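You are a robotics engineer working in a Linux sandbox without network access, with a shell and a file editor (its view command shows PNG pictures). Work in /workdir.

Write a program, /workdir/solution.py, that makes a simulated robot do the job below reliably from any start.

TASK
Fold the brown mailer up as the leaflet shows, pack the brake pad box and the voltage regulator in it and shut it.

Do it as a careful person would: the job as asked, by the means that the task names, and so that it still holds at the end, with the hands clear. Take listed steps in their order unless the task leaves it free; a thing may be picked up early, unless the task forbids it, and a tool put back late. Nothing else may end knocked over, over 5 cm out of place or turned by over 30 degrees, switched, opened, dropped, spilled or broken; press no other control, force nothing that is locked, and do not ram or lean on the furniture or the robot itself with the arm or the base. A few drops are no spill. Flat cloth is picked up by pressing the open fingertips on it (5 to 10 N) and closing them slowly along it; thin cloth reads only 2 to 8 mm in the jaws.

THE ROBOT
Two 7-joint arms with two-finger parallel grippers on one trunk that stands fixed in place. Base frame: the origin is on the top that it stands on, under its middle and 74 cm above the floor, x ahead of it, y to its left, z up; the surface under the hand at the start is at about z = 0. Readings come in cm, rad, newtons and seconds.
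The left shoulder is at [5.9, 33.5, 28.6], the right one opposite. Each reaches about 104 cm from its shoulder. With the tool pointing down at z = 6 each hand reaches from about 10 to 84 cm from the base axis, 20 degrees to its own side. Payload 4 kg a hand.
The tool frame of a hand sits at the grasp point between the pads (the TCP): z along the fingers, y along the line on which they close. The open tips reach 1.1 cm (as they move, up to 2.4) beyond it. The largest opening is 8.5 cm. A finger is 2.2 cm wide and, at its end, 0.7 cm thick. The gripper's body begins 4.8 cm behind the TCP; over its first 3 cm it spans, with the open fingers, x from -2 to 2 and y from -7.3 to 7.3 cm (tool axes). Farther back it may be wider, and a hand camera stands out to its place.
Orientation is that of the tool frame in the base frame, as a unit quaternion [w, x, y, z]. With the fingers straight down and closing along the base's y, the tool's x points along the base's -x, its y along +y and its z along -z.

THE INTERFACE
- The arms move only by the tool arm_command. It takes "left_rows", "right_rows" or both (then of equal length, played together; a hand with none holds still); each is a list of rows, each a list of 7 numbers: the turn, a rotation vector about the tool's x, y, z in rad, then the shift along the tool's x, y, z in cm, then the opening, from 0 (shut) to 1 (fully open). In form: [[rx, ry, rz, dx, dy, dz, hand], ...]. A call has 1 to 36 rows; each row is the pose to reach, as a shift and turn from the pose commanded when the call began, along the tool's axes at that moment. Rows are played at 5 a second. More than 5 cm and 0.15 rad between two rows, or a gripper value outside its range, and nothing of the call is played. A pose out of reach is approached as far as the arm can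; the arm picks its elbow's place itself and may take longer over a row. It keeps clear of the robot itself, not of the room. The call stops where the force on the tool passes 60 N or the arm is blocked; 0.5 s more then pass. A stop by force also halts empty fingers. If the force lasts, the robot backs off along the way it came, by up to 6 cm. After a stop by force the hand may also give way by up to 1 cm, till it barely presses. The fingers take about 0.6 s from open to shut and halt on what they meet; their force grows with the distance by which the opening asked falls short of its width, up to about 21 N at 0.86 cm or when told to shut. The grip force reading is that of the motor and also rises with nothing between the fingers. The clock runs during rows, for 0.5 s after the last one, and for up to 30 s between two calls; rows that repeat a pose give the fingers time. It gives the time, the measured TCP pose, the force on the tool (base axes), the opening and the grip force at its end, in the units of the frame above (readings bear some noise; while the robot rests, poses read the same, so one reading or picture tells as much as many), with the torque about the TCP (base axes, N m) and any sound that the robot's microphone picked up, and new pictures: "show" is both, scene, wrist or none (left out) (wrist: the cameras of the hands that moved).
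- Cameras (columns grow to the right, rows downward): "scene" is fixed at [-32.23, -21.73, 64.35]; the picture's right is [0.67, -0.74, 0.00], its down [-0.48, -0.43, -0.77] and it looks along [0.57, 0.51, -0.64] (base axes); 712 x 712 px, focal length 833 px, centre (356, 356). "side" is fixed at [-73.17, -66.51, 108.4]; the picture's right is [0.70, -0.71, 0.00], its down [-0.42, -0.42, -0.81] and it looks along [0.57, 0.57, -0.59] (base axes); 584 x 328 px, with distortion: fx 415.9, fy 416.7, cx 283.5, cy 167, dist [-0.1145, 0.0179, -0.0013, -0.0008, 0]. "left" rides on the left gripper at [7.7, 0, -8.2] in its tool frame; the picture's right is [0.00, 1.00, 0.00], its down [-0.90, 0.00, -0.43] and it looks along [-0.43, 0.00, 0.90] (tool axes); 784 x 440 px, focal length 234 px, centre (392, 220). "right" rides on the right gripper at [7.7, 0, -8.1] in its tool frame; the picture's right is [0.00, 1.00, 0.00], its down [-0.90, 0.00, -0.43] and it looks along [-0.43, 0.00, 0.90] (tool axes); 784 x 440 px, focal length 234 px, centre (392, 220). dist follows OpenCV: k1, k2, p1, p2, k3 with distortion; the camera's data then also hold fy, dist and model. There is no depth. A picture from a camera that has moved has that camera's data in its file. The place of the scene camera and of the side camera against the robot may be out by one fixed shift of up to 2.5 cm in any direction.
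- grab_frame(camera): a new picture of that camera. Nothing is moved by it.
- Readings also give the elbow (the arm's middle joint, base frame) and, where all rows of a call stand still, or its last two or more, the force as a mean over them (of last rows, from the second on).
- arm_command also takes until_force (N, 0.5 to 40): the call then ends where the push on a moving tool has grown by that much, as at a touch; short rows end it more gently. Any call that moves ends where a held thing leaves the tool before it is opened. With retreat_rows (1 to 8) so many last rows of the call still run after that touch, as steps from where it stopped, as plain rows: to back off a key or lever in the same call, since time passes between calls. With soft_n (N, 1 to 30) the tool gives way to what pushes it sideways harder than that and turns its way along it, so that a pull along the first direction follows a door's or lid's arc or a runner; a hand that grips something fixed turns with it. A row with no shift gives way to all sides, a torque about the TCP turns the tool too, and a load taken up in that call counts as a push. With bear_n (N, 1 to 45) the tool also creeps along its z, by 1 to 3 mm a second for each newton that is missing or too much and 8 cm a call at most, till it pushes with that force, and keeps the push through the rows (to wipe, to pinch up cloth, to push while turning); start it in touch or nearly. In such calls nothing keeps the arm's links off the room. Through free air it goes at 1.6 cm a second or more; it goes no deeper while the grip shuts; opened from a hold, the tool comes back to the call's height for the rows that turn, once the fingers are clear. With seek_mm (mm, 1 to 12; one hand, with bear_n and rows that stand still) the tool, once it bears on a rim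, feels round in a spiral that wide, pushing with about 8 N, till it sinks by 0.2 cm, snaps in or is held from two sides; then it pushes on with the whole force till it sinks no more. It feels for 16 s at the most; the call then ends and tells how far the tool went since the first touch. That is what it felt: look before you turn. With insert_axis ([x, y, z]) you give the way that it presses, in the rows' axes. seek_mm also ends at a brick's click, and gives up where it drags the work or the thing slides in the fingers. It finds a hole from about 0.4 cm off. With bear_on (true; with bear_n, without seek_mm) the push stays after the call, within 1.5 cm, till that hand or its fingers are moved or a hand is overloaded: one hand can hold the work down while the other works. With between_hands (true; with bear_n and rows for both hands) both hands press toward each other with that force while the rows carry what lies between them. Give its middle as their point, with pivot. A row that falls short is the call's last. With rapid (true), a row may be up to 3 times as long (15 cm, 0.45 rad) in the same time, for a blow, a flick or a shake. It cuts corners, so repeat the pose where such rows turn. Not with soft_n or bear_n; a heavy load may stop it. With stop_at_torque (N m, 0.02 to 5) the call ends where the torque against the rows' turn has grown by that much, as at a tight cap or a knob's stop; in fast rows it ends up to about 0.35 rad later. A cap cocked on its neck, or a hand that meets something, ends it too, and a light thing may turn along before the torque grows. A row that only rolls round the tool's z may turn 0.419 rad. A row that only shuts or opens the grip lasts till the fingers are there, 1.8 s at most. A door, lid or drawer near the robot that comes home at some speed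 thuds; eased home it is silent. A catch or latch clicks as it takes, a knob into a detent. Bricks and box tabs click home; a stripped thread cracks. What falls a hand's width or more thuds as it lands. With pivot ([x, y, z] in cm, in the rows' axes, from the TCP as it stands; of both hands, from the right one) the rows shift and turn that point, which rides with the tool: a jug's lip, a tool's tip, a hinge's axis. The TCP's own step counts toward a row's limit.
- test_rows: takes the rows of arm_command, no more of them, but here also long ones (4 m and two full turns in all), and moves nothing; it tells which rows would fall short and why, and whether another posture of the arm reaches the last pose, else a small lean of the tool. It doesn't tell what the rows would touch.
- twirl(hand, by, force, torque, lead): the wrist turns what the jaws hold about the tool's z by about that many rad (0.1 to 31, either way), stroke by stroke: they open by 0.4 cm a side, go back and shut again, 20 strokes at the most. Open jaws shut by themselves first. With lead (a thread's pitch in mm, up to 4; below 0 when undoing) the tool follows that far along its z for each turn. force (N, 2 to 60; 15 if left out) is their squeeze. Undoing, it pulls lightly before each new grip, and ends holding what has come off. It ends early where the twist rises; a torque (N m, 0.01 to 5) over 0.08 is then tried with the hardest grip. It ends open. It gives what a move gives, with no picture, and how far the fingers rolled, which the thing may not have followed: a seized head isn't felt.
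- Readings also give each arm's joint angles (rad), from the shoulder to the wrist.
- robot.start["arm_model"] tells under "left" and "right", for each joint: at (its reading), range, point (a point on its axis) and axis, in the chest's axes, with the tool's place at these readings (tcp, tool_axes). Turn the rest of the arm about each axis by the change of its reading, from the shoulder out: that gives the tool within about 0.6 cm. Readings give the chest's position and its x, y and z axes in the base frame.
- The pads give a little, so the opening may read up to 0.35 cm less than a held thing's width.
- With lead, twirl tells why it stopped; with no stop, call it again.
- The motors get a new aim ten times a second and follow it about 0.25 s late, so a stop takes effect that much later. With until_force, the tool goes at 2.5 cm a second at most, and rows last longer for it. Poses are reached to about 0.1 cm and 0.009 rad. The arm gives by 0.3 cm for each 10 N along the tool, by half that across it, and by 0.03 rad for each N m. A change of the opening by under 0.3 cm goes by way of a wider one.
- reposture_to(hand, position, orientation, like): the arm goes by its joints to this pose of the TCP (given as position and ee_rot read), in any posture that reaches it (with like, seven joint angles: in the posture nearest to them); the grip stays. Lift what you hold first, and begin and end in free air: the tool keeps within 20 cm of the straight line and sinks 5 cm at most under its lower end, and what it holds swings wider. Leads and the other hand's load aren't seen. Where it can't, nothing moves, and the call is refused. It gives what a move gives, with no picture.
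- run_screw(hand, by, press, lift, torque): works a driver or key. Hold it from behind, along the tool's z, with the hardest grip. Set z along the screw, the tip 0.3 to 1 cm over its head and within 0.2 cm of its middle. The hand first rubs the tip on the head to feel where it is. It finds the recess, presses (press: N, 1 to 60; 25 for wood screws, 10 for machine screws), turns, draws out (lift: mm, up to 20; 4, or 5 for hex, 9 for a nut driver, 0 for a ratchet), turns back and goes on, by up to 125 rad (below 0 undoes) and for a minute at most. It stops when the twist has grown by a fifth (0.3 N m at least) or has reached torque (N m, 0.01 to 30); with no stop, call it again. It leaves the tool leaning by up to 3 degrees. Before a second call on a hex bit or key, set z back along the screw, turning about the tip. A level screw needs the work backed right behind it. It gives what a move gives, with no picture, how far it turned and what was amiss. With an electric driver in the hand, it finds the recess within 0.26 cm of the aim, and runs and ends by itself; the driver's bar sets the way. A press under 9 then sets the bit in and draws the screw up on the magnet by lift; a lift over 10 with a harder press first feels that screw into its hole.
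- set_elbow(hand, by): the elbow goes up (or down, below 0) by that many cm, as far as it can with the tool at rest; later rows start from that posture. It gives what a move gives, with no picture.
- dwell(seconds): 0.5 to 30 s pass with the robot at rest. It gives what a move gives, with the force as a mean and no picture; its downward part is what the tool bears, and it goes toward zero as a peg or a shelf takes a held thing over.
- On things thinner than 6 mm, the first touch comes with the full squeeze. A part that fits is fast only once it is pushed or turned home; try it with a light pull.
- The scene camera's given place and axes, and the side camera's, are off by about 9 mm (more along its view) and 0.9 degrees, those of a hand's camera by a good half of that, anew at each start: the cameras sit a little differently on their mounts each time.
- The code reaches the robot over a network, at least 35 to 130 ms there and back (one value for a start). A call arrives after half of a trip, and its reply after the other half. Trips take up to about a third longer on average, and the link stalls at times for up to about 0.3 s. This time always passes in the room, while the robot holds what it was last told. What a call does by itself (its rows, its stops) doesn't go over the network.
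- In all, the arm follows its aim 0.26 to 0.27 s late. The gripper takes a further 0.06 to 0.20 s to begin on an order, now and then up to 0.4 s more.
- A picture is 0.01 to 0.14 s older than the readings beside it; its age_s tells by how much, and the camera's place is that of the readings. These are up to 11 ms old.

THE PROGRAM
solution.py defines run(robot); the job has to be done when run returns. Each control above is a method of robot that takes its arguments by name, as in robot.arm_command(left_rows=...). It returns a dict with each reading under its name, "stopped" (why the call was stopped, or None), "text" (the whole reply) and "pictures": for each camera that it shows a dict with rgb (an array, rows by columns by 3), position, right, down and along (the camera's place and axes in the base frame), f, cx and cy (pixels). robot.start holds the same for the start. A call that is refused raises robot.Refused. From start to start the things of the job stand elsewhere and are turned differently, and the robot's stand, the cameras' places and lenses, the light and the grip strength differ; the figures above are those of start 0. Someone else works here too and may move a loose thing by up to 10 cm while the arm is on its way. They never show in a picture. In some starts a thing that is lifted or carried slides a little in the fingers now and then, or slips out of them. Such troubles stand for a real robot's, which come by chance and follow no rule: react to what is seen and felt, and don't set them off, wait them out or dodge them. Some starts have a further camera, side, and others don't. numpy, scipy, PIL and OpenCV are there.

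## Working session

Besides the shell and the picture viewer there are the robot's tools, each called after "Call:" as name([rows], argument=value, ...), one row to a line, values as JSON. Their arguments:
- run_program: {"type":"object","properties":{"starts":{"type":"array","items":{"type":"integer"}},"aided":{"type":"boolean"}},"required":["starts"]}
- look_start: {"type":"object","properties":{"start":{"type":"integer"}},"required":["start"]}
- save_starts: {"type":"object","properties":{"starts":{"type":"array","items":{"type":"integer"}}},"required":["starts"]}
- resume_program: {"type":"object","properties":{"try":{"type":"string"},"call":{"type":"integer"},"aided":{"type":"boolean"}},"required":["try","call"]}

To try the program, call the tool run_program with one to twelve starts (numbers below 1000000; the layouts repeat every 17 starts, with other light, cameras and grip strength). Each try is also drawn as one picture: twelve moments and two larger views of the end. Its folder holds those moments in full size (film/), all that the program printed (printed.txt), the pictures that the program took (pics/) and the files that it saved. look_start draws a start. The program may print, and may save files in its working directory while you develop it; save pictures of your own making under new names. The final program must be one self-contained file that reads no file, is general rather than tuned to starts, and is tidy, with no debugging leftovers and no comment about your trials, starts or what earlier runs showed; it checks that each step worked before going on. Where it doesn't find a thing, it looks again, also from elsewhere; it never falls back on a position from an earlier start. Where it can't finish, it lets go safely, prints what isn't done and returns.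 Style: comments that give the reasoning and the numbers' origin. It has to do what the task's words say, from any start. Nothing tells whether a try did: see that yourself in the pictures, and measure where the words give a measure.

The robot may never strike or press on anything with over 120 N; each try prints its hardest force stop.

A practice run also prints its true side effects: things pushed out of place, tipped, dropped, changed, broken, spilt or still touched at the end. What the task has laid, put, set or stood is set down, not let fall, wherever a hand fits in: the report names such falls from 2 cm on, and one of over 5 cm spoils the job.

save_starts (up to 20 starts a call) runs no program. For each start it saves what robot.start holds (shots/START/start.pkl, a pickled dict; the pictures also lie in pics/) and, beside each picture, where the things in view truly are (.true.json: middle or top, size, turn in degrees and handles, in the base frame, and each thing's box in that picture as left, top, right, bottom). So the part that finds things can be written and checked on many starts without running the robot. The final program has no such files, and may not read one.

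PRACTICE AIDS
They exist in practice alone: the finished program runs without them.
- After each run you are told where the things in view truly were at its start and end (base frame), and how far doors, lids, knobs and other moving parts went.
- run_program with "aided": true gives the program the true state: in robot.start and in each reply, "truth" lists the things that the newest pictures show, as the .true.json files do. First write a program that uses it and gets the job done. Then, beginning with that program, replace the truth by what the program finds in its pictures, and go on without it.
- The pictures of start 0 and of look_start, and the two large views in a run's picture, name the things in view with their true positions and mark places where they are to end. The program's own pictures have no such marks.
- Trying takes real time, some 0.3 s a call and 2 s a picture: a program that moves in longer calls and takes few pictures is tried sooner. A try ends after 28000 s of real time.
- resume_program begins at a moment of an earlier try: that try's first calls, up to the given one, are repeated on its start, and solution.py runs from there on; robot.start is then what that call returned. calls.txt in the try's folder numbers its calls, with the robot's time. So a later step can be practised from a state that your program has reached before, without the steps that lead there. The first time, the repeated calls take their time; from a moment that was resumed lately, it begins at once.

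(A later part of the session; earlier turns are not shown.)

View /tmp/v.png

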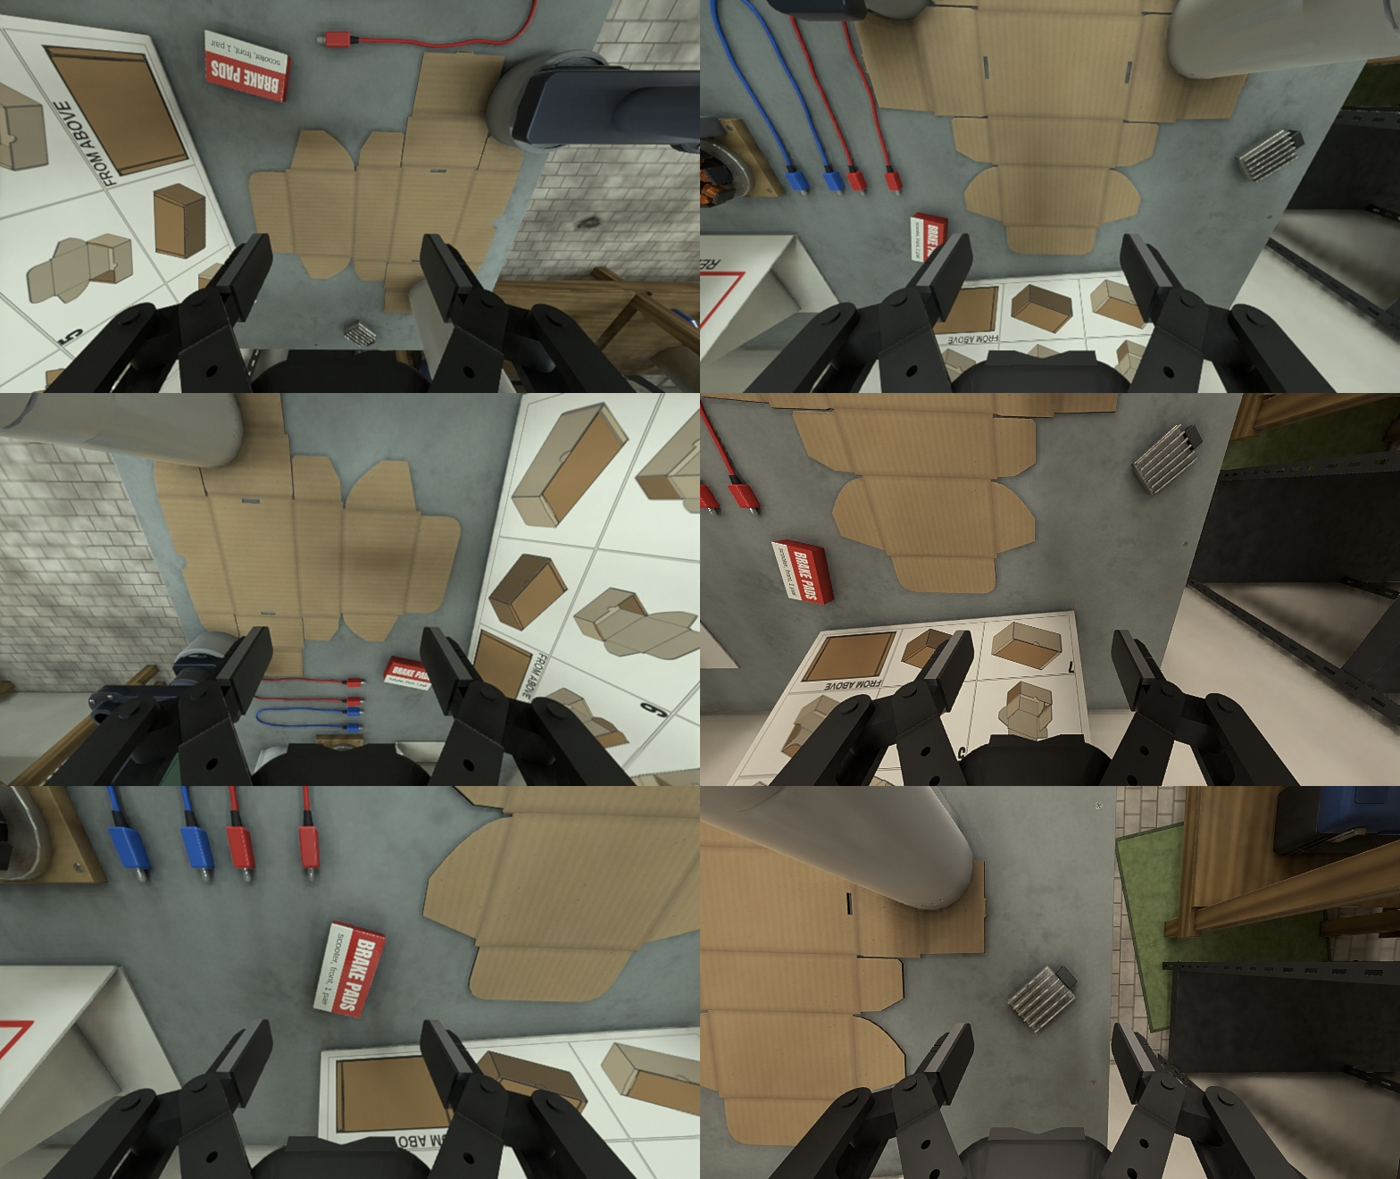

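```bash
cd /workdir/dev && ls -la && cat core.py
```

```text
total 184
drwxr-xr-x 2 agent agent  4096 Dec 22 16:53 .
drwxr-xr-x 8 agent agent  4096 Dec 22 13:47 ..
-rwxr-xr-x 1 agent agent   124 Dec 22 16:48 B
-rwxr-xr-x 1 agent agent   187 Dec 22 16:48 L
-rwxr-xr-x 1 agent agent   128 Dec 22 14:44 LS
-rwxr-xr-x 1 agent agent   825 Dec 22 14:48 V
-rw-r--r-- 1 agent agent 13286 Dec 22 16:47 core.py
-rw-r--r-- 1 agent agent  9859 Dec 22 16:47 core_v1.py
-rw-r--r-- 1 agent agent  3650 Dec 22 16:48 dbg.py
-rw-r--r-- 1 agent agent  2570 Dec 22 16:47 dbg_v1.py
-rw-r--r-- 1 agent agent   654 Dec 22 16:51 dv.py
-rw-r--r-- 1 agent agent   571 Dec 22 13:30 e1.py
-rw-r--r-- 1 agent agent  1041 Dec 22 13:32 e2.py
-rw-r--r-- 1 agent agent   870 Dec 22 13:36 e3.py
-rw-r--r-- 1 agent agent  1768 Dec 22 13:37 e4.py
-rw-r--r-- 1 agent agent  1114 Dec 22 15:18 lay.py
-rw-r--r-- 1 agent agent  2546 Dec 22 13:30 lib0.py
-rw-r--r-- 1 agent agent   230 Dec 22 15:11 m1.py
-rw-r--r-- 1 agent agent   837 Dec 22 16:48 m2.py
-rw-r--r-- 1 agent agent  5020 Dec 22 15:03 mock.py
-rw-r--r-- 1 agent agent   536 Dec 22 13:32 poses.npy
-rw-r--r-- 1 agent agent 16462 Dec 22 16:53 sight.py
-rw-r--r-- 1 agent agent 17002 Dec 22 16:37 steps.py
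-rw-r--r-- 1 agent agent 17002 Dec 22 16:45 steps_v1.py
-rw-r--r-- 1 agent agent  1743 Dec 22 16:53 t1.py
-rw-r--r-- 1 agent agent  1143 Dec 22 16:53 vt.py
import re

import cv2
import numpy as np
from scipy import ndimage
from scipy.spatial.distance import cdist
from scipy.spatial.transform import Rotation as Rot

HANDS = ("left", "right")
EX, EY, EZ = np.eye(3)
rad = np.radians


def vec(*v):
    return np.array(v, float)


def unit(v):
    return np.asarray(v, float) / np.linalg.norm(v)


def turn(axis, degrees):
    return Rot.from_rotvec(np.asarray(axis, float) * rad(degrees)).as_matrix()


def rotvec(R):
    return Rot.from_matrix(R).as_rotvec()


def sin(degrees):
    return np.sin(rad(degrees))


def cos(degrees):
    return np.cos(rad(degrees))


def down(camera_side):
    """Tool axes with the fingers straight down and the hand camera on the given side."""
    x = unit(camera_side)
    return np.column_stack([x, np.cross(-EZ, x), -EZ])


OPEN = 8.5
PARK = {"left": vec(34, 48, 24), "right": vec(33, -10, 24)}


def tip_length(gap):
    return np.sqrt(5.715 ** 2 - (gap / 2 - 0.62) ** 2) - 3.29


class Pose:
    def __init__(self, p, R, gap):
        self.p, self.R, self.gap = np.asarray(p, float), R, gap

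    def moved(self, shift=0, gap=None):
        return Pose(self.p + shift, self.R, self.gap if gap is None else gap)


def tip_at(point, R, gap, offset=(0, 0, 0)):
    """Pose that has the point `offset` from the middle between the fingertips at `point`."""
    return Pose(np.asarray(point, float) - offset - R[:, 2] * tip_length(gap), R, gap)


class Place:
    def __init__(self, x, y, yaw):
        self.x, self.y, self.yaw = x, y, yaw
        self.o, self.R = vec(x, y, 0), turn(EZ, yaw)

    def __call__(self, a):
        if isinstance(a, Pose):
            return Pose(self.o + self.R @ a.p, self.R @ a.R, a.gap)
        if isinstance(a, list):
            return [self(b) for b in a]
        return self.o + np.asarray(a, float) @ self.R.T

    def local(self, a):
        if isinstance(a, Pose):
            return Pose(self.R.T @ (a.p - self.o), self.R.T @ a.R, a.gap)
        return (np.asarray(a, float) - self.o) @ self.R


def between(start, poses, step=4.0, twist=0.14):
    out = []
    for end in poses:
        v = rotvec(start.R.T @ end.R)
        n = int(np.ceil(max(1, np.linalg.norm(end.p - start.p) / step, np.linalg.norm(v) / twist,
                            abs(end.gap - start.gap) / min(2.5, 2 * step))))
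        for t in np.arange(1, n + 1) / n:
            out.append(Pose(start.p + t * (end.p - start.p), start.R @ Rot.from_rotvec(t * v).as_matrix(),
                            start.gap + t * (end.gap - start.gap)))
        start = end
    return out


class Arm:
    def __init__(self, model, chest):
        self.at, self.limits = np.array(model["at"]), np.array(model["range"])
        self.points = np.array(model["point"]) + chest
        self.axes = np.array([unit(a) for a in model["axis"]])
        self.tcp = np.array(model["tcp"]) + chest
        self.tool = Rot.from_matrix(np.array(model["tool_axes"]).T).as_matrix()
        self.K = np.array([np.cross(np.eye(3), a) for a in self.axes])

    def forward(self, q):
        """q: (n, 7)"""
        n = len(q)
        R, t = np.tile(np.eye(3), (n, 1, 1)), np.zeros((n, 3))
        points, axes = np.empty((n, 7, 3)), np.empty((n, 7, 3))
        for j, K in enumerate(self.K):
            points[:, j], axes[:, j] = R @ self.points[j] + t, R @ self.axes[j]
            a = (q[:, j] - self.at[j])[:, None, None]
            R = R @ (np.eye(3) + np.sin(a) * K + (1 - np.cos(a)) * (K @ K))
            t = points[:, j] - R @ self.points[j]
        return R @ self.tcp + t, R @ self.tool, points, axes

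    def solve(self, q, p, R, rounds):
        lo, hi = self.limits.T
        for _ in range(rounds):
            at, axes_now, points, axes = self.forward(q)
            miss = np.hstack([(p - at) / 30, rotvec(R @ axes_now.transpose(0, 2, 1))])
            J = np.concatenate([np.cross(axes, at[:, None] - points) / 30, axes], 2).transpose(0, 2, 1)
            inverse = J.transpose(0, 2, 1) @ np.linalg.inv(J @ J.transpose(0, 2, 1) + 1e-4 * np.eye(6))
            wish = 0.3 * (np.maximum(0, lo + 0.4 - q) - np.maximum(0, q - hi + 0.4))
            wish[:, 2] -= 0.05 * q[:, 2]
            dq = (inverse @ (miss[..., None] - J @ wish[..., None]))[..., 0] + wish
            q = np.clip(q + dq / np.maximum(1, np.abs(dq).max(1, keepdims=True) / 0.4), lo, hi)
        return q, np.linalg.norm(miss, axis=1)

    def postures(self, poses, q=None):
        """Joint paths along the poses, from `q` or several windings of the wrist, with their room to the limits."""
        path = [poses[0]] + between(poses[0], poses[1:], 3.0, 0.15)
        if q is None:
            w = path[0].p - 31 * path[0].R[:, 2] - self.points[1]
            q1 = np.arctan2(w[1], w[0]) * self.axes[0, 2]
            q = [[q1, 0.5, 0, 1.9, a, b, c] for a in (-1.8, 0, 1.8) for b in (-0.7, 0.7) for c in (-2.2, 0, 2.2)]
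            q, miss = self.solve(np.array(q), path[0].p, path[0].R, 40)
        track, room = [], np.full(len(q), 1.0)
        for pose in path:
            q, miss = self.solve(q, pose.p, pose.R, 4)
            gap = np.minimum(q - self.limits[:, 0], self.limits[:, 1] - q) * [1, 1, 1, 3, 1, 1, 1]
            room = np.minimum(room, gap.min(1) - 20 * miss)
            track.append(q)
        return np.array(track).transpose(1, 0, 2), room


def chain(a, b, radius, n):
    """Balls (x, y, z, r) along a line."""
    return np.column_stack([np.linspace(a, b, n), np.full(n, radius)])


def hand_balls(pose):
    """The gripper, its cameras and the wrist as balls."""
    half, tip = pose.gap / 2, tip_length(pose.gap)
    knuckle = (5.4 + 0.26 * half, -6 - 0.26 * half)
    quarter = np.vstack([chain((0.7, half + 0.4, tip - 0.4), (0.7, half + 0.8, tip - 3.4), 0.42, 6),
                         chain((0.7, half + 2.3, tip - 4), (0.7, *knuckle), 0.85, 6),
                         chain((1.2, half + 0.8, tip - 4.8), (1.2, 1.3, -7.5), 0.75, 5),
                         chain((0.7, *knuckle), (0.7, 3.2, -8), 0.85, 3)])
    balls = np.vstack([quarter * [x, y, 1, 1] for x in (1, -1) for y in (1, -1)]
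                      + [chain((6, -3, -15.4), (6, 3, -15.4), 2.0, 4), chain((-4, 0, -8.8), (-4, 0, -11.2), 1.6, 3),
                         chain((4, 0, -11.5), (8.6, 0, -9.4), 1.9, 3), chain((0, 0, -11), (0, 0, -27), 3.9, 8)])
    return np.column_stack([balls[:, :3] @ pose.R.T + pose.p, balls[:, 3]])


# The robot's fixed parts: the arms' two feet, and the mast with its foot and bracket.
TRUNK = np.vstack([chain((6, 33.3, 2), (6, 33.3, 29), 4.7, 12), chain((6, -33.3, 2), (6, -33.3, 29), 4.7, 12),
                   chain((0, 0, 3), (0, 0, 9), 5.5, 3), chain((-8, 0, 14), (3.5, 0, 14), 3.5, 6),
                   chain((-3, 0, 16), (-17, 0, 75), 2.6, 40)])


class Trouble(Exception):
    """A step did not go as planned."""


class Robot:
    """Moves the hands along poses in the base frame; `aim` is the pose that each hand was last told."""

    def __init__(self, robot):
        self.io, self.now = robot, robot.start
        self.arm = {h: Arm(robot.start["arm_model"][h], robot.start["chest position"]) for h in HANDS}
        self.aim = {h: self.pose(h) for h in HANDS}
        self.clicks = 0

    def pose(self, hand):
        w, x, y, z = self.now[hand + "_ee_rot"]
        return Pose(self.now[hand + "_position"], Rot.from_quat([x, y, z, w]).as_matrix(),
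                    float(np.clip(self.now[hand + "_gripper_width"], 0, OPEN)))

    def joints(self, hand):
        return np.array(self.now[hand + "_joint angles"])

    def force(self, hand):
        return np.array(self.now[hand + "_ft_force"])

    def balls(self, hand):
        """The whole arm as it stands."""
        joints = self.arm[hand].forward(self.joints(hand)[None])[2][0]
        return np.vstack([hand_balls(self.pose(hand)), chain(joints[1], joints[3], 6, 14),
                          chain(joints[3], joints[5], 5, 12)])

    def rows(self, hand, path):
        a = self.aim[hand]
        return [[*map(float, rotvec(a.R.T @ b.R)), *map(float, a.R.T @ (b.p - a.p)),
                 float(np.clip(b.gap / OPEN, 0, 1))] for b in path]

    def play(self, paths, **options):
        """One call. Gives the number of rows that were begun."""
        self.now = self.io.arm_command(**{h + "_rows": self.rows(h, p) for h, p in paths.items()}, **options)
        self.clicks += "click" in str(self.now.get("heard"))
        stopped = self.now["stopped"]
        row = re.search(r"row (\d+)", stopped or "")
        for hand, path in paths.items():
            begun = min(len(path), int(row.group(1))) if row else len(path)
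            got, last = self.pose(hand), path[begun - 1]
            if stopped and "now the measured" in stopped:
                last = got.moved(gap=last.gap)
            elif stopped:
                passed = between(self.aim[hand], path[:begun], 0.03)
                last = min(passed, key=lambda a: np.linalg.norm(a.p - got.p) + 5 * np.linalg.norm(a.R - got.R))
                if np.linalg.norm(last.p - got.p) > 0.3:
                    last = got.moved(gap=last.gap)
            elif "bear_n" in options:
                last = got.moved(gap=last.gap)
            elif np.linalg.norm(last.p - got.p) > 0.25 and np.linalg.norm(self.force(hand)) < 2:
                last = Pose(got.p, last.R, last.gap)
            self.aim[hand] = last
        return begun

    def move_both(self, goals, step=4.0, twist=0.14, holding=False, **options):
        """Each hand goes through its poses. False if a touch that was asked for ended the move."""
        paths = {h: between(self.aim[h], g, step, twist) for h, g in goals.items()}
        while True:
            n = min(36, max(map(len, paths.values())))
            begun = self.play({h: (p + p[-1:] * n)[:n] for h, p in paths.items()}, **options)
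            stopped = self.now["stopped"] or ""
            if "as was asked" in stopped:
                return False
            # Card that slides between the pads as it folds also reads as a lost hold; that is no trouble.
            if stopped and (holding or "left the tool" not in stopped):
                raise Trouble(stopped)
            paths = {h: between(self.aim[h], p[begun:]) for h, p in paths.items() if p[begun:]}
            if not paths:
                return True

    def move(self, hand, poses, step=4.0, twist=0.14, **options):
        return self.move_both({hand: poses if isinstance(poses, list) else [poses]}, step, twist, **options)

    def shift(self, hand, by, step=4.0, gap=None, **options):
        return self.move(hand, self.aim[hand].moved(by, gap), step, **options)

    def lift(self, hand, by):
        """Rise from a press. The robot's aim lay below the reading by an unknown amount, so it is read anew."""
        self.shift(hand, by * EZ, 1.0)
        self.aim[hand] = Pose(self.pose(hand).p, self.aim[hand].R, self.aim[hand].gap)

    def parked(self, hand, a):
        """Poses at the hand's resting place that follow well on `a`: swung round the shoulder, upright or not."""
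        was, then = (p - self.arm[hand].points[1] for p in (a.p - 31 * a.R[:, 2], PARK[hand]))
        swing = turn(EZ, np.degrees(np.arctan2(then[1], then[0]) - np.arctan2(was[1], was[0])))
        upright = Rot.align_vectors([-EZ], [a.R[:, 2]])[0].as_matrix() @ a.R
        return [Pose(PARK[hand], R, a.gap) for R in (swing @ upright, a.R, swing @ a.R)]

    def park(self, hand, gap=None, **options):
        a = self.aim[hand]
        if np.linalg.norm(a.p - PARK[hand]) < 1 and gap in (None, a.gap):
            return
        up = a.moved(EZ * max(0, PARK[hand][2] - a.p[2]))
        home = max(self.parked(hand, a),
                   key=lambda p: min(0.03, self.arm[hand].postures([a, up, p], self.joints(hand)[None])[1][0]))
        self.move(hand, [up, home.moved(gap=gap)], **options)

    def ways(self, hand, poses):
        """Ways from the resting place through the poses, the best first: (room to the limits, home, joints there)."""
        found = []
        for home in self.parked(hand, poses[0]):
            track, room = self.arm[hand].postures([home] + poses)
            cost = (-np.minimum(room, 0.35) + 0.01 * np.abs(track[:, 0] - self.joints(hand)).sum(1)
                    + 0.01 * np.abs(np.diff(track, axis=1)).sum((1, 2)) + 0.1 * np.abs(track[:, :, 2]).max(1))
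            best = np.argmin(cost)
            found.append((cost[best], room[best], home, track[best, 0]))
        return [way[1:] for way in sorted(found, key=lambda way: way[0])]

    def travel(self, hand, poses):
        """Go through free air to the first of the poses, in a posture that reaches them all."""
        first = poses[0]
        over = first.moved(EZ * max(0, PARK[hand][2] - first.p[2]))
        self.park(hand, first.gap)
        for _, home, joints in self.ways(hand, [over] + poses):
            x, y, z, w = Rot.from_matrix(home.R).as_quat()
            try:
                self.now = self.io.reposture_to(hand=hand, position=home.p.tolist(), orientation=[w, x, y, z],
                                                like=joints.tolist())
            except self.io.Refused:
                continue
            self.aim[hand] = self.pose(hand).moved(gap=home.gap) if self.now["stopped"] else home
            break
        self.move(hand, [over, first])
```

```bash
cd /workdir/dev && cat sight.py && cat vt.py t1.py lay.py dv.py
```

```text
# ---------------------------------------------------------------------------------------------------------------
# The mailer. Its own frame has the origin under the middle of its floor, x toward the lid and y to the left.
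# All sizes are measured on the flat blank, in cm.

CARD = 0.3
MID = CARD / 2
HALF_X, HALF_Y = 5.15, 8.82
WALL, LID, TUCK = 6.3, 9.96, 5.65
EAR_Y, WING_Y = 8.48, 7.7
SIDE_FLAP = 12.98
SIDE = {"left": 1, "right": -1}


def cut_pattern():
    """The panels as (name, parent, outline). The crease to the parent runs from the last corner to the first."""
    def whole(half):
        return [(x, -y) for x, y in half] + half[::-1]

    def across(half):
        return half + [(-x, y) for x, y in half[::-1]]

    top, rim = HALF_X + WALL, HALF_X + WALL + LID
    ear = [(11.15, EAR_Y), (11.1, 10.7), (9.65, 13.15), (5.45, 13.15), (5.45, EAR_Y)]
    wing = [(20.7, WING_Y), (19.0, 12.9), (16.3, 12.9), (14.3, 11.6), (12.9, 10.0), (11.8, WING_Y)]
    panels = [("floor", None, whole([(-HALF_X, HALF_Y), (HALF_X, HALF_Y)])),
              ("front wall", "floor", whole([(-HALF_X, EAR_Y), (-top, EAR_Y), (-top, 1.1), (-10.5, 0.5)])),
              ("back wall", "floor", whole([(HALF_X, EAR_Y), (top, EAR_Y)])),
              ("lid", "back wall", whole([(top, WING_Y), (rim, WING_Y)])),
              ("tuck", "lid", whole([(rim, 7.2), (25.3, 7.2), (26.55, 6.65), (rim + TUCK, 5.4)]))]
    for name, side in SIDE.items():
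        for part, parent, outline in (("front ear", "front wall", [(-x, y) for x, y in ear]),
                                      ("back ear", "back wall", ear),
                                      ("outer wall", "floor", across([(5.3, HALF_Y), (5.3, 15.12)])),
                                      ("wall top", name + " outer wall", across([(4.85, 15.12), (4.85, 15.8)])),
                                      ("inner wall", name + " wall top", across([(4.85, 15.8), (4.55, 21.8)])),
                                      ("wing", "lid", wing)):
            panels.append((f"{name} {part}", parent, [(x, side * y) for x, y in outline]))
    return panels


class Panel:
    """One rigid piece of the blank, with points along its outline and the outward direction at each."""

    def __init__(self, parent, outline, all_outlines):
        self.parent = parent
        self.corners = np.array([(x, y, MID) for x, y in outline])
        middle = self.corners.mean(0)
        ends = np.roll(self.corners, -1, 0)
        winding = np.sign(np.cross(self.corners - middle, ends - middle)[:, 2].sum())
        self.axis = winding * unit(self.corners[0] - self.corners[-1])
        samples = [(a + t * (b - a), winding * np.cross(unit(b - a), EZ)) for a, b in zip(self.corners, ends)
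                   for t in np.linspace(0, 1, int(np.linalg.norm(b - a) / 0.6) + 2)[1:-1]]
        self.rim, self.outward = map(np.array, zip(*samples))
        self.crease = np.array([any(cv2.pointPolygonTest(np.float32(o), (x, y), False) > 0 for o in all_outlines)
                                for x, y, _ in self.rim + 0.02 * self.outward])
        self.within = (self.rim + 0.3 * (middle - self.rim))[::4]


PANELS = {name: Panel(parent, outline, [p[2] for p in cut_pattern()]) for name, parent, outline in cut_pattern()}


def panel_frames(state):
    """Where each panel is, as (turn, shift) from the flat blank. `state` has x, y, yaw and an angle per crease."""
    frames = {"floor": (turn(EZ, state["yaw"]), vec(state["x"], state["y"], 0))}
    for name, panel in PANELS.items():
        if panel.parent:
            R, t = frames[panel.parent]
            turned = R @ turn(panel.axis, state[name])
            frames[name] = turned, t + (R - turned) @ panel.corners[0]
    return frames


# ---------------------------------------------------------------------------------------------------------------
# Seeing.

def ramp(a, low, high):
    return np.clip((a - low) / (high - low), 0, 1)


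def sample(image, pixels):
    """The image at pixels (..., 2), zero outside it."""
    return ndimage.map_coordinates(image, [pixels[..., 1], pixels[..., 0]], order=1)


class Camera:
    """What is learnt about a camera: how it is off its stated place (shift, turn), and the table's colour in it."""

    def __init__(self, shift, twist):
        self.doubt = np.repeat([shift, twist], 3)
        self.error = np.zeros(6)
        self.table = None


class View:
    """One picture, with the colours taken relative to the grey table so that the camera's cast drops out."""

    def __init__(self, picture, camera, balls):
        self.camera, self.f = camera, picture["f"]
        self.centre = vec(picture["cx"], picture["cy"]) - 0.5
        self.eye = np.array(picture["position"], float)
        self.axes = np.array([picture[k] for k in ("right", "down", "along")], float)
        rgb = np.asarray(picture["rgb"], np.float32) + 4
        self.open = np.ones(rgb.shape[:2], np.float32)
        self.hide(balls)
        if camera.table is None:
            camera.table = self.table_colour(rgb)
        r, g, b = np.moveaxis(rgb / camera.table, 2, 0)
        self.light, self.tint = g, r - b
        r, g, b = (np.log(cv2.GaussianBlur(c, (0, 0), 0.8)) for c in (r, g, b))
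        # As logarithms, kraft card has red over blue near 0.65 and red over green near 0.3; red print has over 1.
        self.red = ramp(r - g, 0.55, 0.8) * self.open
        self.card = ramp(r - b, 0.25, 0.45) * (1 - self.red) * ramp(self.light, 0.12, 0.2)
        self.grey = 1 - ramp(np.maximum(abs(r - b), abs(r - g)), 0.25, 0.4)

    def table_colour(self, rgb):
        """The table is the least warm of the large surfaces before the robot."""
        pixels = self.project(grid((-5, 40), (-25, 70), 0.5, 0))
        shown = sample(self.open, pixels) > 0.99
        colours = np.column_stack([sample(cv2.blur(rgb[..., k], (3, 3)), pixels)[shown] for k in range(3)])
        colours = colours[colours[:, 1] > 0.5 * np.median(colours[:, 1])]
        warmth = np.log(colours[:, 0] / colours[:, 2])
        return np.median(colours[abs(warmth - np.percentile(warmth, 20)) < 0.08], 0)

    def hide(self, balls):
        """Blank out the robot."""
        for ball in balls:
            ray = ball[:3] - self.eye
            if ray @ self.axes[2] > ball[3]:
                u = unit(np.cross(ray, self.axes[1]))
                ring = [cos(a) * u + sin(a) * np.cross(unit(ray), u) for a in range(0, 360, 45)]
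                outline = self.project(ball[:3] + (1.1 * ball[3] + 0.4) * np.array(ring))
                cv2.fillConvexPoly(self.open, np.int32(outline), 0)

    def project(self, points):
        error = self.camera.error
        local = ((points - self.eye) @ self.axes.T - error[:3]) @ Rot.from_rotvec(error[3:]).as_matrix()
        return self.centre + self.f * local[..., :2] / np.maximum(local[..., 2:], 0.5)

    def plan(self, image, points):
        """The image as it lies on the given points, zero where the robot hides them."""
        return sample(image * self.open, self.project(points))

    def cover(self, frames):
        """The pixels that the mailer would fill."""
        mask = np.zeros(self.open.shape, np.float32)
        for name, (R, t) in frames.items():
            cv2.fillPoly(mask, [np.int32(8 * self.project(PANELS[name].corners @ R.T + t))], 1, shift=3)
        return mask

    def outline(self, frames):
        """Points of the mailer's silhouette: {panel: flat points}, and their pixels and normals in the picture."""
        mask, flat, pixels, normals = self.cover(frames), {}, [], []
        for name, (R, t) in frames.items():
            panel = PANELS[name]
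            ray = R.T @ (self.eye - t) - panel.rim
            along = np.cross(EZ, panel.outward)
            aside = np.cross(along, ray) * np.sign(ray[:, 2:])
            aside /= np.linalg.norm(aside, axis=1, keepdims=True) + 1e-9
            # A cut edge is dark, so the brown ends with the face that looks at the camera; a crease is round.
            points = panel.rim + MID * np.where(panel.crease[:, None], aside, np.sign(ray[:, 2:]) * EZ)
            here, ahead, out = (self.project(p @ R.T + t) for p in (points, points + 0.2 * along, points + 0.2 * aside))
            normal = (ahead - here) @ [[0, 1], [-1, 0]]
            normal *= (np.sign(((out - here) * normal).sum(1)) / (np.linalg.norm(normal, axis=1) + 1e-9))[:, None]
            shown = np.all([sample(mask, out + k * normal) < 0.5 for k in (1, 3, 5)]
                           + [sample(self.open, here + k * normal) > 0.99 for k in (-4, 4)], 0)
            flat[name] = points[shown]
            pixels.append(here[shown])
            normals.append(normal[shown])
        return flat, np.vstack(pixels), np.vstack(normals)

    def card_edge(self, pixels, normals, reach):
        """How far along each normal the card ends, within `reach` pixels; NaN where it doesn't."""
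        offsets = np.arange(-reach - 3, reach + 3.1, 0.5)
        line = pixels[:, None] + offsets[:, None] * normals[:, None]
        step = ndimage.correlate1d(sample(self.card, line), np.r_[np.ones(6), 0, -np.ones(6)] / 6, 1, mode="nearest")
        step *= ndimage.minimum_filter1d(sample(self.open, line), 13, 1) > 0.99
        best = np.argmax((step - 0.3 * abs(offsets) / reach)[:, 6:-6], 1) + 6
        near = abs(offsets - offsets[best, None]) <= 2
        fall = np.maximum(0, -np.gradient(sample(self.tint, line), axis=1)) ** 2 * near + 1e-12 * near
        return np.where(step[np.arange(len(best)), best] > 0.5, fall @ offsets / fall.sum(1), np.nan)


def grid(xs, ys, pitch, z):
    x, y = np.meshgrid(np.arange(*xs, pitch), np.arange(*ys, pitch), indexing="ij")
    return np.dstack([x, y, np.full(x.shape, z)])


def search_place(views, state, reach, swing):
    """The state moved to where, within `reach` cm and `swing` degrees, it is brown inside and not around."""
    frames, pitch = panel_frames(state), max(reach / 18, 0.6)
    origin = vec(state["x"], state["y"], 0)
    shifts = grid((-reach, reach), (-reach, reach), pitch, 0).reshape(-1, 1, 3)
    yaws = np.arange(-swing, swing + 1, 4 * pitch)
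    inner = np.vstack([PANELS[n].within @ R.T + t for n, (R, t) in frames.items()])
    ring = np.vstack([(PANELS[n].rim + 1.5 * PANELS[n].outward)[::3] @ R.T + t for n, (R, t) in frames.items()])
    score = np.zeros((len(yaws), len(shifts)))
    for view in views:
        vote = (2 * view.card - 1) * view.open
        outer = ring[sample(view.cover(frames), view.project(ring)) < 0.5]
        for k, yaw in enumerate(yaws):
            for points, sign in ((inner, 1), (outer, -1)):
                score[k] += sign * sample(vote, view.project((points - origin) @ turn(EZ, yaw).T + origin + shifts)).mean(1)
    k, j = np.unravel_index(score.argmax(), score.shape)
    return dict(state, x=origin[0] + shifts[j, 0, 0], y=origin[1] + shifts[j, 0, 1], yaw=state["yaw"] + yaws[k])


def search_angles(views, state, ranges):
    """Set each crease in `ranges` to the angle that covers the most card and the least else; ties keep the old."""
    def score(name, angle):
        frames = panel_frames({**state, name: angle})
        area = sum((view.cover(frames) * vote).sum() for view, vote in zip(views, votes))
        return area / len(views) - 0.02 * abs(angle - expected[name])

    expected, middle = state, vec(state["x"], state["y"], 3)
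    votes = [(2 * v.card - 1) * v.open * (np.linalg.norm(v.eye - middle) / v.f) ** 2 for v in views]
    for name in 2 * list(ranges):
        angles = [state[name], *np.arange(*ranges[name], 6.0)]
        state = {**state, name: max(angles, key=lambda angle: score(name, angle))}
    return state


def fit_outline(views, state, doubt, cameras=()):
    """Fit the entries named in `doubt`, and the cameras' errors, to the card's edges by robust least squares.

    Gives the new state and the share of the visible outline that was found where that state has it."""
    def unpack(numbers):
        for k, camera in enumerate(cameras):
            camera.error = numbers[len(doubt) + 6 * k:][:6]
        return {**state, **dict(zip(doubt, numbers))}

    def positions(numbers):
        frames = panel_frames(unpack(numbers))
        return np.concatenate([(v.project(np.vstack([flat[n] @ R.T + t for n, (R, t) in frames.items()])) * normals).sum(1)
                               for v, (flat, _, normals) in zip(views, outlines)])

    numbers = prior = np.concatenate([[state[k] for k in doubt]] + [c.error for c in cameras])
    scale = np.concatenate([list(doubt.values())] + [c.doubt for c in cameras])
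    for reach in (20, 14, 9, 6, 4, 3, 3):
        outlines = [view.outline(panel_frames(unpack(numbers))) for view in views]
        miss = np.concatenate([v.card_edge(pixels, normals, reach) for v, (_, pixels, normals) in zip(views, outlines)])
        found, miss = ~np.isnan(miss), np.nan_to_num(miss)
        now = positions(numbers)
        J = np.column_stack([(positions(numbers + 1e-3 * d) - now) * 1e3 for d in np.diag(scale)])
        change = np.zeros(len(numbers))
        for spread in reach * vec(0.5, 0.3, 0.2):
            # Neighbouring points share their errors, so each counts for a quarter.
            weight = 0.25 * found / (spread ** 2 + (miss - J @ change) ** 2)
            change = np.linalg.solve(J.T * weight @ J + np.eye(len(numbers)), J.T @ (weight * miss) + (prior - numbers) / scale)
        numbers = numbers + change * scale
    return unpack(numbers), (found & (abs(miss) < 2)).sum() / max(len(miss), 40)


def rectangle(half_length, half_width, yaw, pitch):
    """A turned rectangle as an averaging kernel, and each cell's distance from its long axis."""
    cells = grid((-6.5, 6.51), (-6.5, 6.51), pitch, 0)
    u, v, _ = np.moveaxis((cells - cells.mean((0, 1))) @ turn(EZ, yaw), 2, 0)
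    inside = ramp(half_length - abs(u), -pitch / 2, pitch / 2) * ramp(half_width - abs(v), -pitch / 2, pitch / 2)
    return inside, v


def spread_over(image, kernel):
    return cv2.filter2D(image, -1, np.float32(kernel), borderType=cv2.BORDER_CONSTANT)


def brake_box_match(view, points, pitch):
    """Its top is half red and half white, and neither lies around it."""
    red = view.plan(view.red, points)
    printed = np.maximum(red, view.plan(ramp(view.light, 1.2, 1.45) * (1 - view.card), points))

    def match(yaw):
        top, _ = rectangle(4.25, 2.4, yaw, pitch)
        around = rectangle(5.25, 3.4, yaw, pitch)[0] - top
        return (spread_over(printed, top / top.sum() - around / around.sum())
                * ramp(spread_over(red, top / top.sum()), 0.1, 0.22))
    return match


def regulator_match(view, points, pitch):
    """Its fins are grey stripes along it, 0.69 cm apart, on a body of 5.6 by 4.4 cm."""
    shade = np.log(sample(view.light, view.project(points)) + 0.15)
    stripes = np.clip((shade - cv2.GaussianBlur(shade, (0, 0), 0.4 / pitch)) / 0.15, -1, 1)
    stripes *= cv2.GaussianBlur(view.plan(1 - np.maximum(view.card, view.red), points), (0, 0), 0.3 / pitch)

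    def match(yaw):
        top, across = rectangle(2.8, 2.2, yaw, pitch)
        return np.hypot(*(spread_over(stripes, wave(across / 0.69 * 360) * top / top.sum() * 1.6) for wave in (sin, cos)))
    return match


def find_item(views, matcher, around, reach, turn_step=10):
    """The best match of an item's top, 1.8 cm over the table, within `reach` of a point: (score, Place)."""
    pitch = 0.125
    points = grid(*((c - reach - 6, c + reach + 6) for c in around[:2]), pitch, 1.8)
    best = (0, None)
    for view in views:
        match = matcher(view, points, pitch)
        for yaw in range(0, 180, turn_step):
            score = match(yaw)
            if score.max() > best[0]:
                best = score.max(), Place(*points.reshape(-1, 3)[score.argmax(), :2], yaw)
    return best


def find_leaflet(views, y):
    """The line on which the leaflet stands, where the table turns white, as a Place at `y` with x pointing into it."""
    best = (0, None)
    for yaw in np.arange(-14, 14.1, 1):
        points = Place(0, y, 0)(grid((28, 56), (-16, 16), 0.2, 0))
        points[..., 0] -= (points[..., 1] - y) * np.tan(rad(yaw))
        white = np.max([v.plan(ramp(v.light, 1.15, 1.45) * v.grey, points) for v in views], 0).mean(1)
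        rise = ndimage.correlate1d(white, np.r_[np.full(12, -1 / 6), np.full(3, 1 / 3), np.zeros(9)], mode="nearest")
        if rise.max() > best[0]:
            best = rise.max(), Place(28 + 0.2 * rise.argmax(), y, yaw)
    return best
import os,sys,time; os.chdir('/tmp')
for f in ('core','sight','dbg'): exec(compile(open(f'/workdir/dev/{f}.py').read(),f+'.py','exec'))
print=builtins.print
sys.path.insert(0,'/workdir/dev')
from dv import *
class IO: pass
def mk(run):
    n=int(run.split('start')[1].split('_')[0])%17
    io=IO(); io.start=pickle.load(open(f'/workdir/shots/{n}/start.pkl','rb')); bot=Robot(io)
    cams={'scene':Camera(1.5,.02),'left':Camera(.5,.01),'right':Camera(.5,.01)}
    D=load(run); V=[]
    for d in D:
        bot.now=d; V.append(View(d['picture'],cams[d['camera']],np.vstack([TRUNK,bot.balls('left'),bot.balls('right')]))); V[-1].d=d
    return V,cams,io.start
def overlay(v,state,zoom=1):
    im=v.d['picture']['rgb']*(0.55+0.45*v.open[...,None]); im=cv2.resize(im.astype(np.uint8),None,fx=zoom,fy=zoom,interpolation=cv2.INTER_CUBIC)
    flat,p,n=v.outline(panel_frames(state)); m=v.card_edge(p,n,3)
    for q,e in zip(p,m): cv2.circle(im,tuple(np.int32(((q+.5)*zoom-.5)*4)),4,(0,255,0) if abs(e)<1 else (255,255,0) if abs(e)<2 else (255,0,0),-1,shift=2)
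    return im
FLAT=dict({k:0.0 for k in PANELS},x=18,y=30,yaw=0)
POSE=dict(x=3,y=3,yaw=10)
exec(open('/workdir/dev/vt.py').read())
res={}
for n in (0,3,4,5,6,9,10,14):
    t=time.time(); V,cams,st=mk(f'041_start{n}'); t1=time.time()
    s=search_place(V[:1],FLAT,36,60); s0=s; t2=time.time()
    s=search_place(V[1:6],s,4,10)
    s,q=fit_outline(V[:6],s,POSE,list(cams.values())); t3=time.time()
    p,_,T=true_state(st)
    print(n,'coarse',(vec(s0['x'],s0['y'],s0['yaw'])-p).round(1),'err',(vec(s['x'],s['y'],s['yaw'])-p).round(2),round(q,2),[(c.error*[1,1,1,57,57,57]).round(1).tolist() for c in cams.values()][1:],np.round([t1-t,t2-t1,t3-t2],1))
    for name,m,k in (('brake pad box',brake_box_match,6),('voltage regulator',regulator_match,7)):
        c=T[name]['centre']; out=[]
        for vs,a,r,ts in [([v],(22,18),36,10) for v in V[:6]]+[([V[k]],c,6,3)]:
            sc,P=find_item(vs,m,a,r,ts); out.append(f"{sc:.2f}({np.hypot(P.x-c[0],P.y-c[1]):.1f},{(P.yaw-T[name]['yaw']+90)%180-90:.0f})" if P else '-')
        print('   ',name[:5],*out)
    sc,P=find_leaflet(V[1:6],17); l=T['mailer leaflet']; a=rad(l['yaw']+90); print('    leaflet',round(sc,2),round(P.x-(l['centre'][0]-9.65/np.cos(a)-(17-l['centre'][1])*np.tan(a)),2),P.yaw-l['yaw']-90,round(time.time()-t3,1))
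    for v in V[1:]:
        flat,p,nn=v.outline(panel_frames(s)); m=v.card_edge(p,nn,5); fr=panel_frames(s); i=0
        for k,P in flat.items():
            R,t=fr[k]
            for q in P:
                j=np.argmin(np.linalg.norm(PANELS[k].rim-q,axis=1)); o=PANELS[k].outward[j]
                sc=(v.project((q+.1*o)@R.T+t)-p[i])@nn[i]*10
                if sc>5: res.setdefault((k,j),[]).append(m[i]/sc)
                i+=1
    if n==4: montage([overlay(v,s) for v in (V[1],V[3],V[4])]+[255*V[4].card])
pickle.dump(res,open('/tmp/res.pkl','wb'))
import json,glob,numpy as np
def things(n):
    T={}
    for f in glob.glob(f'/workdir/shots/{n}/pics/*.true.json'):
        d=json.load(open(f))
        for t in (d if isinstance(d,list) else d.get('things',d)): T[t['name']]=t
    return T
if __name__=='__main__':
  for n in range(17):
    T=things(n)
    l=T.get('mailer leaflet'); m=T['brown mailer']
    if not l: print(n,[(k,v.get('centre'),v.get('yaw')) for k,v in T.items() if not k.startswith('brown mailer ')]); continue
    a=np.radians(l['yaw']+90); c=l['centre']
    foot=lambda y:float(c[0]-l['size'][1]/2/np.cos(a)-(y-c[1])*np.tan(a))
    p=np.radians(m['yaw']+90); mc=np.array(m['centre'][:2]); tip=mc+27.1*np.array([np.cos(p),np.sin(p)])
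    print(n,'blank',m['centre'][:2],m['yaw']+90,'tip',tip.round(1),'room',round(foot(tip[1])-tip[0],1),'leaf',c[:2],l['yaw']+90,'foot',[round(foot(y),1) for y in (0,17,35)],'brake',T['brake pad box']['centre'][:2],T['brake pad box']['yaw'],'reg',T['voltage regulator']['centre'][:2],T['voltage regulator']['yaw'])
  print([(k,v.get('centre'),v.get('size')) for k,v in T.items() if not k.startswith('brown')])
import pickle,glob,cv2,numpy as np
def load(run):
    out=[]
    for f in sorted(glob.glob(f'/workdir/runs/{run}/view*.pkl')):
        d=pickle.load(open(f,'rb')); d['picture']['rgb']=cv2.imdecode(d['picture']['rgb'],1); out.append(d)
    return out
def montage(ims,k=2,size=(1500,1200)):
    from PIL import Image
    ims=[Image.fromarray(np.clip(i,0,255).astype(np.uint8)).convert('RGB') for i in ims]
    w=max(i.size[0] for i in ims); hs=[max(i.size[1] for i in ims[j:j+k]) for j in range(0,len(ims),k)]
    c=Image.new('RGB',(k*w,sum(hs)))
    for i,m in enumerate(ims): c.paste(m,(i%k*w,sum(hs[:i//k])))
    c.thumbnail(size); c.save('/tmp/v.png')
```

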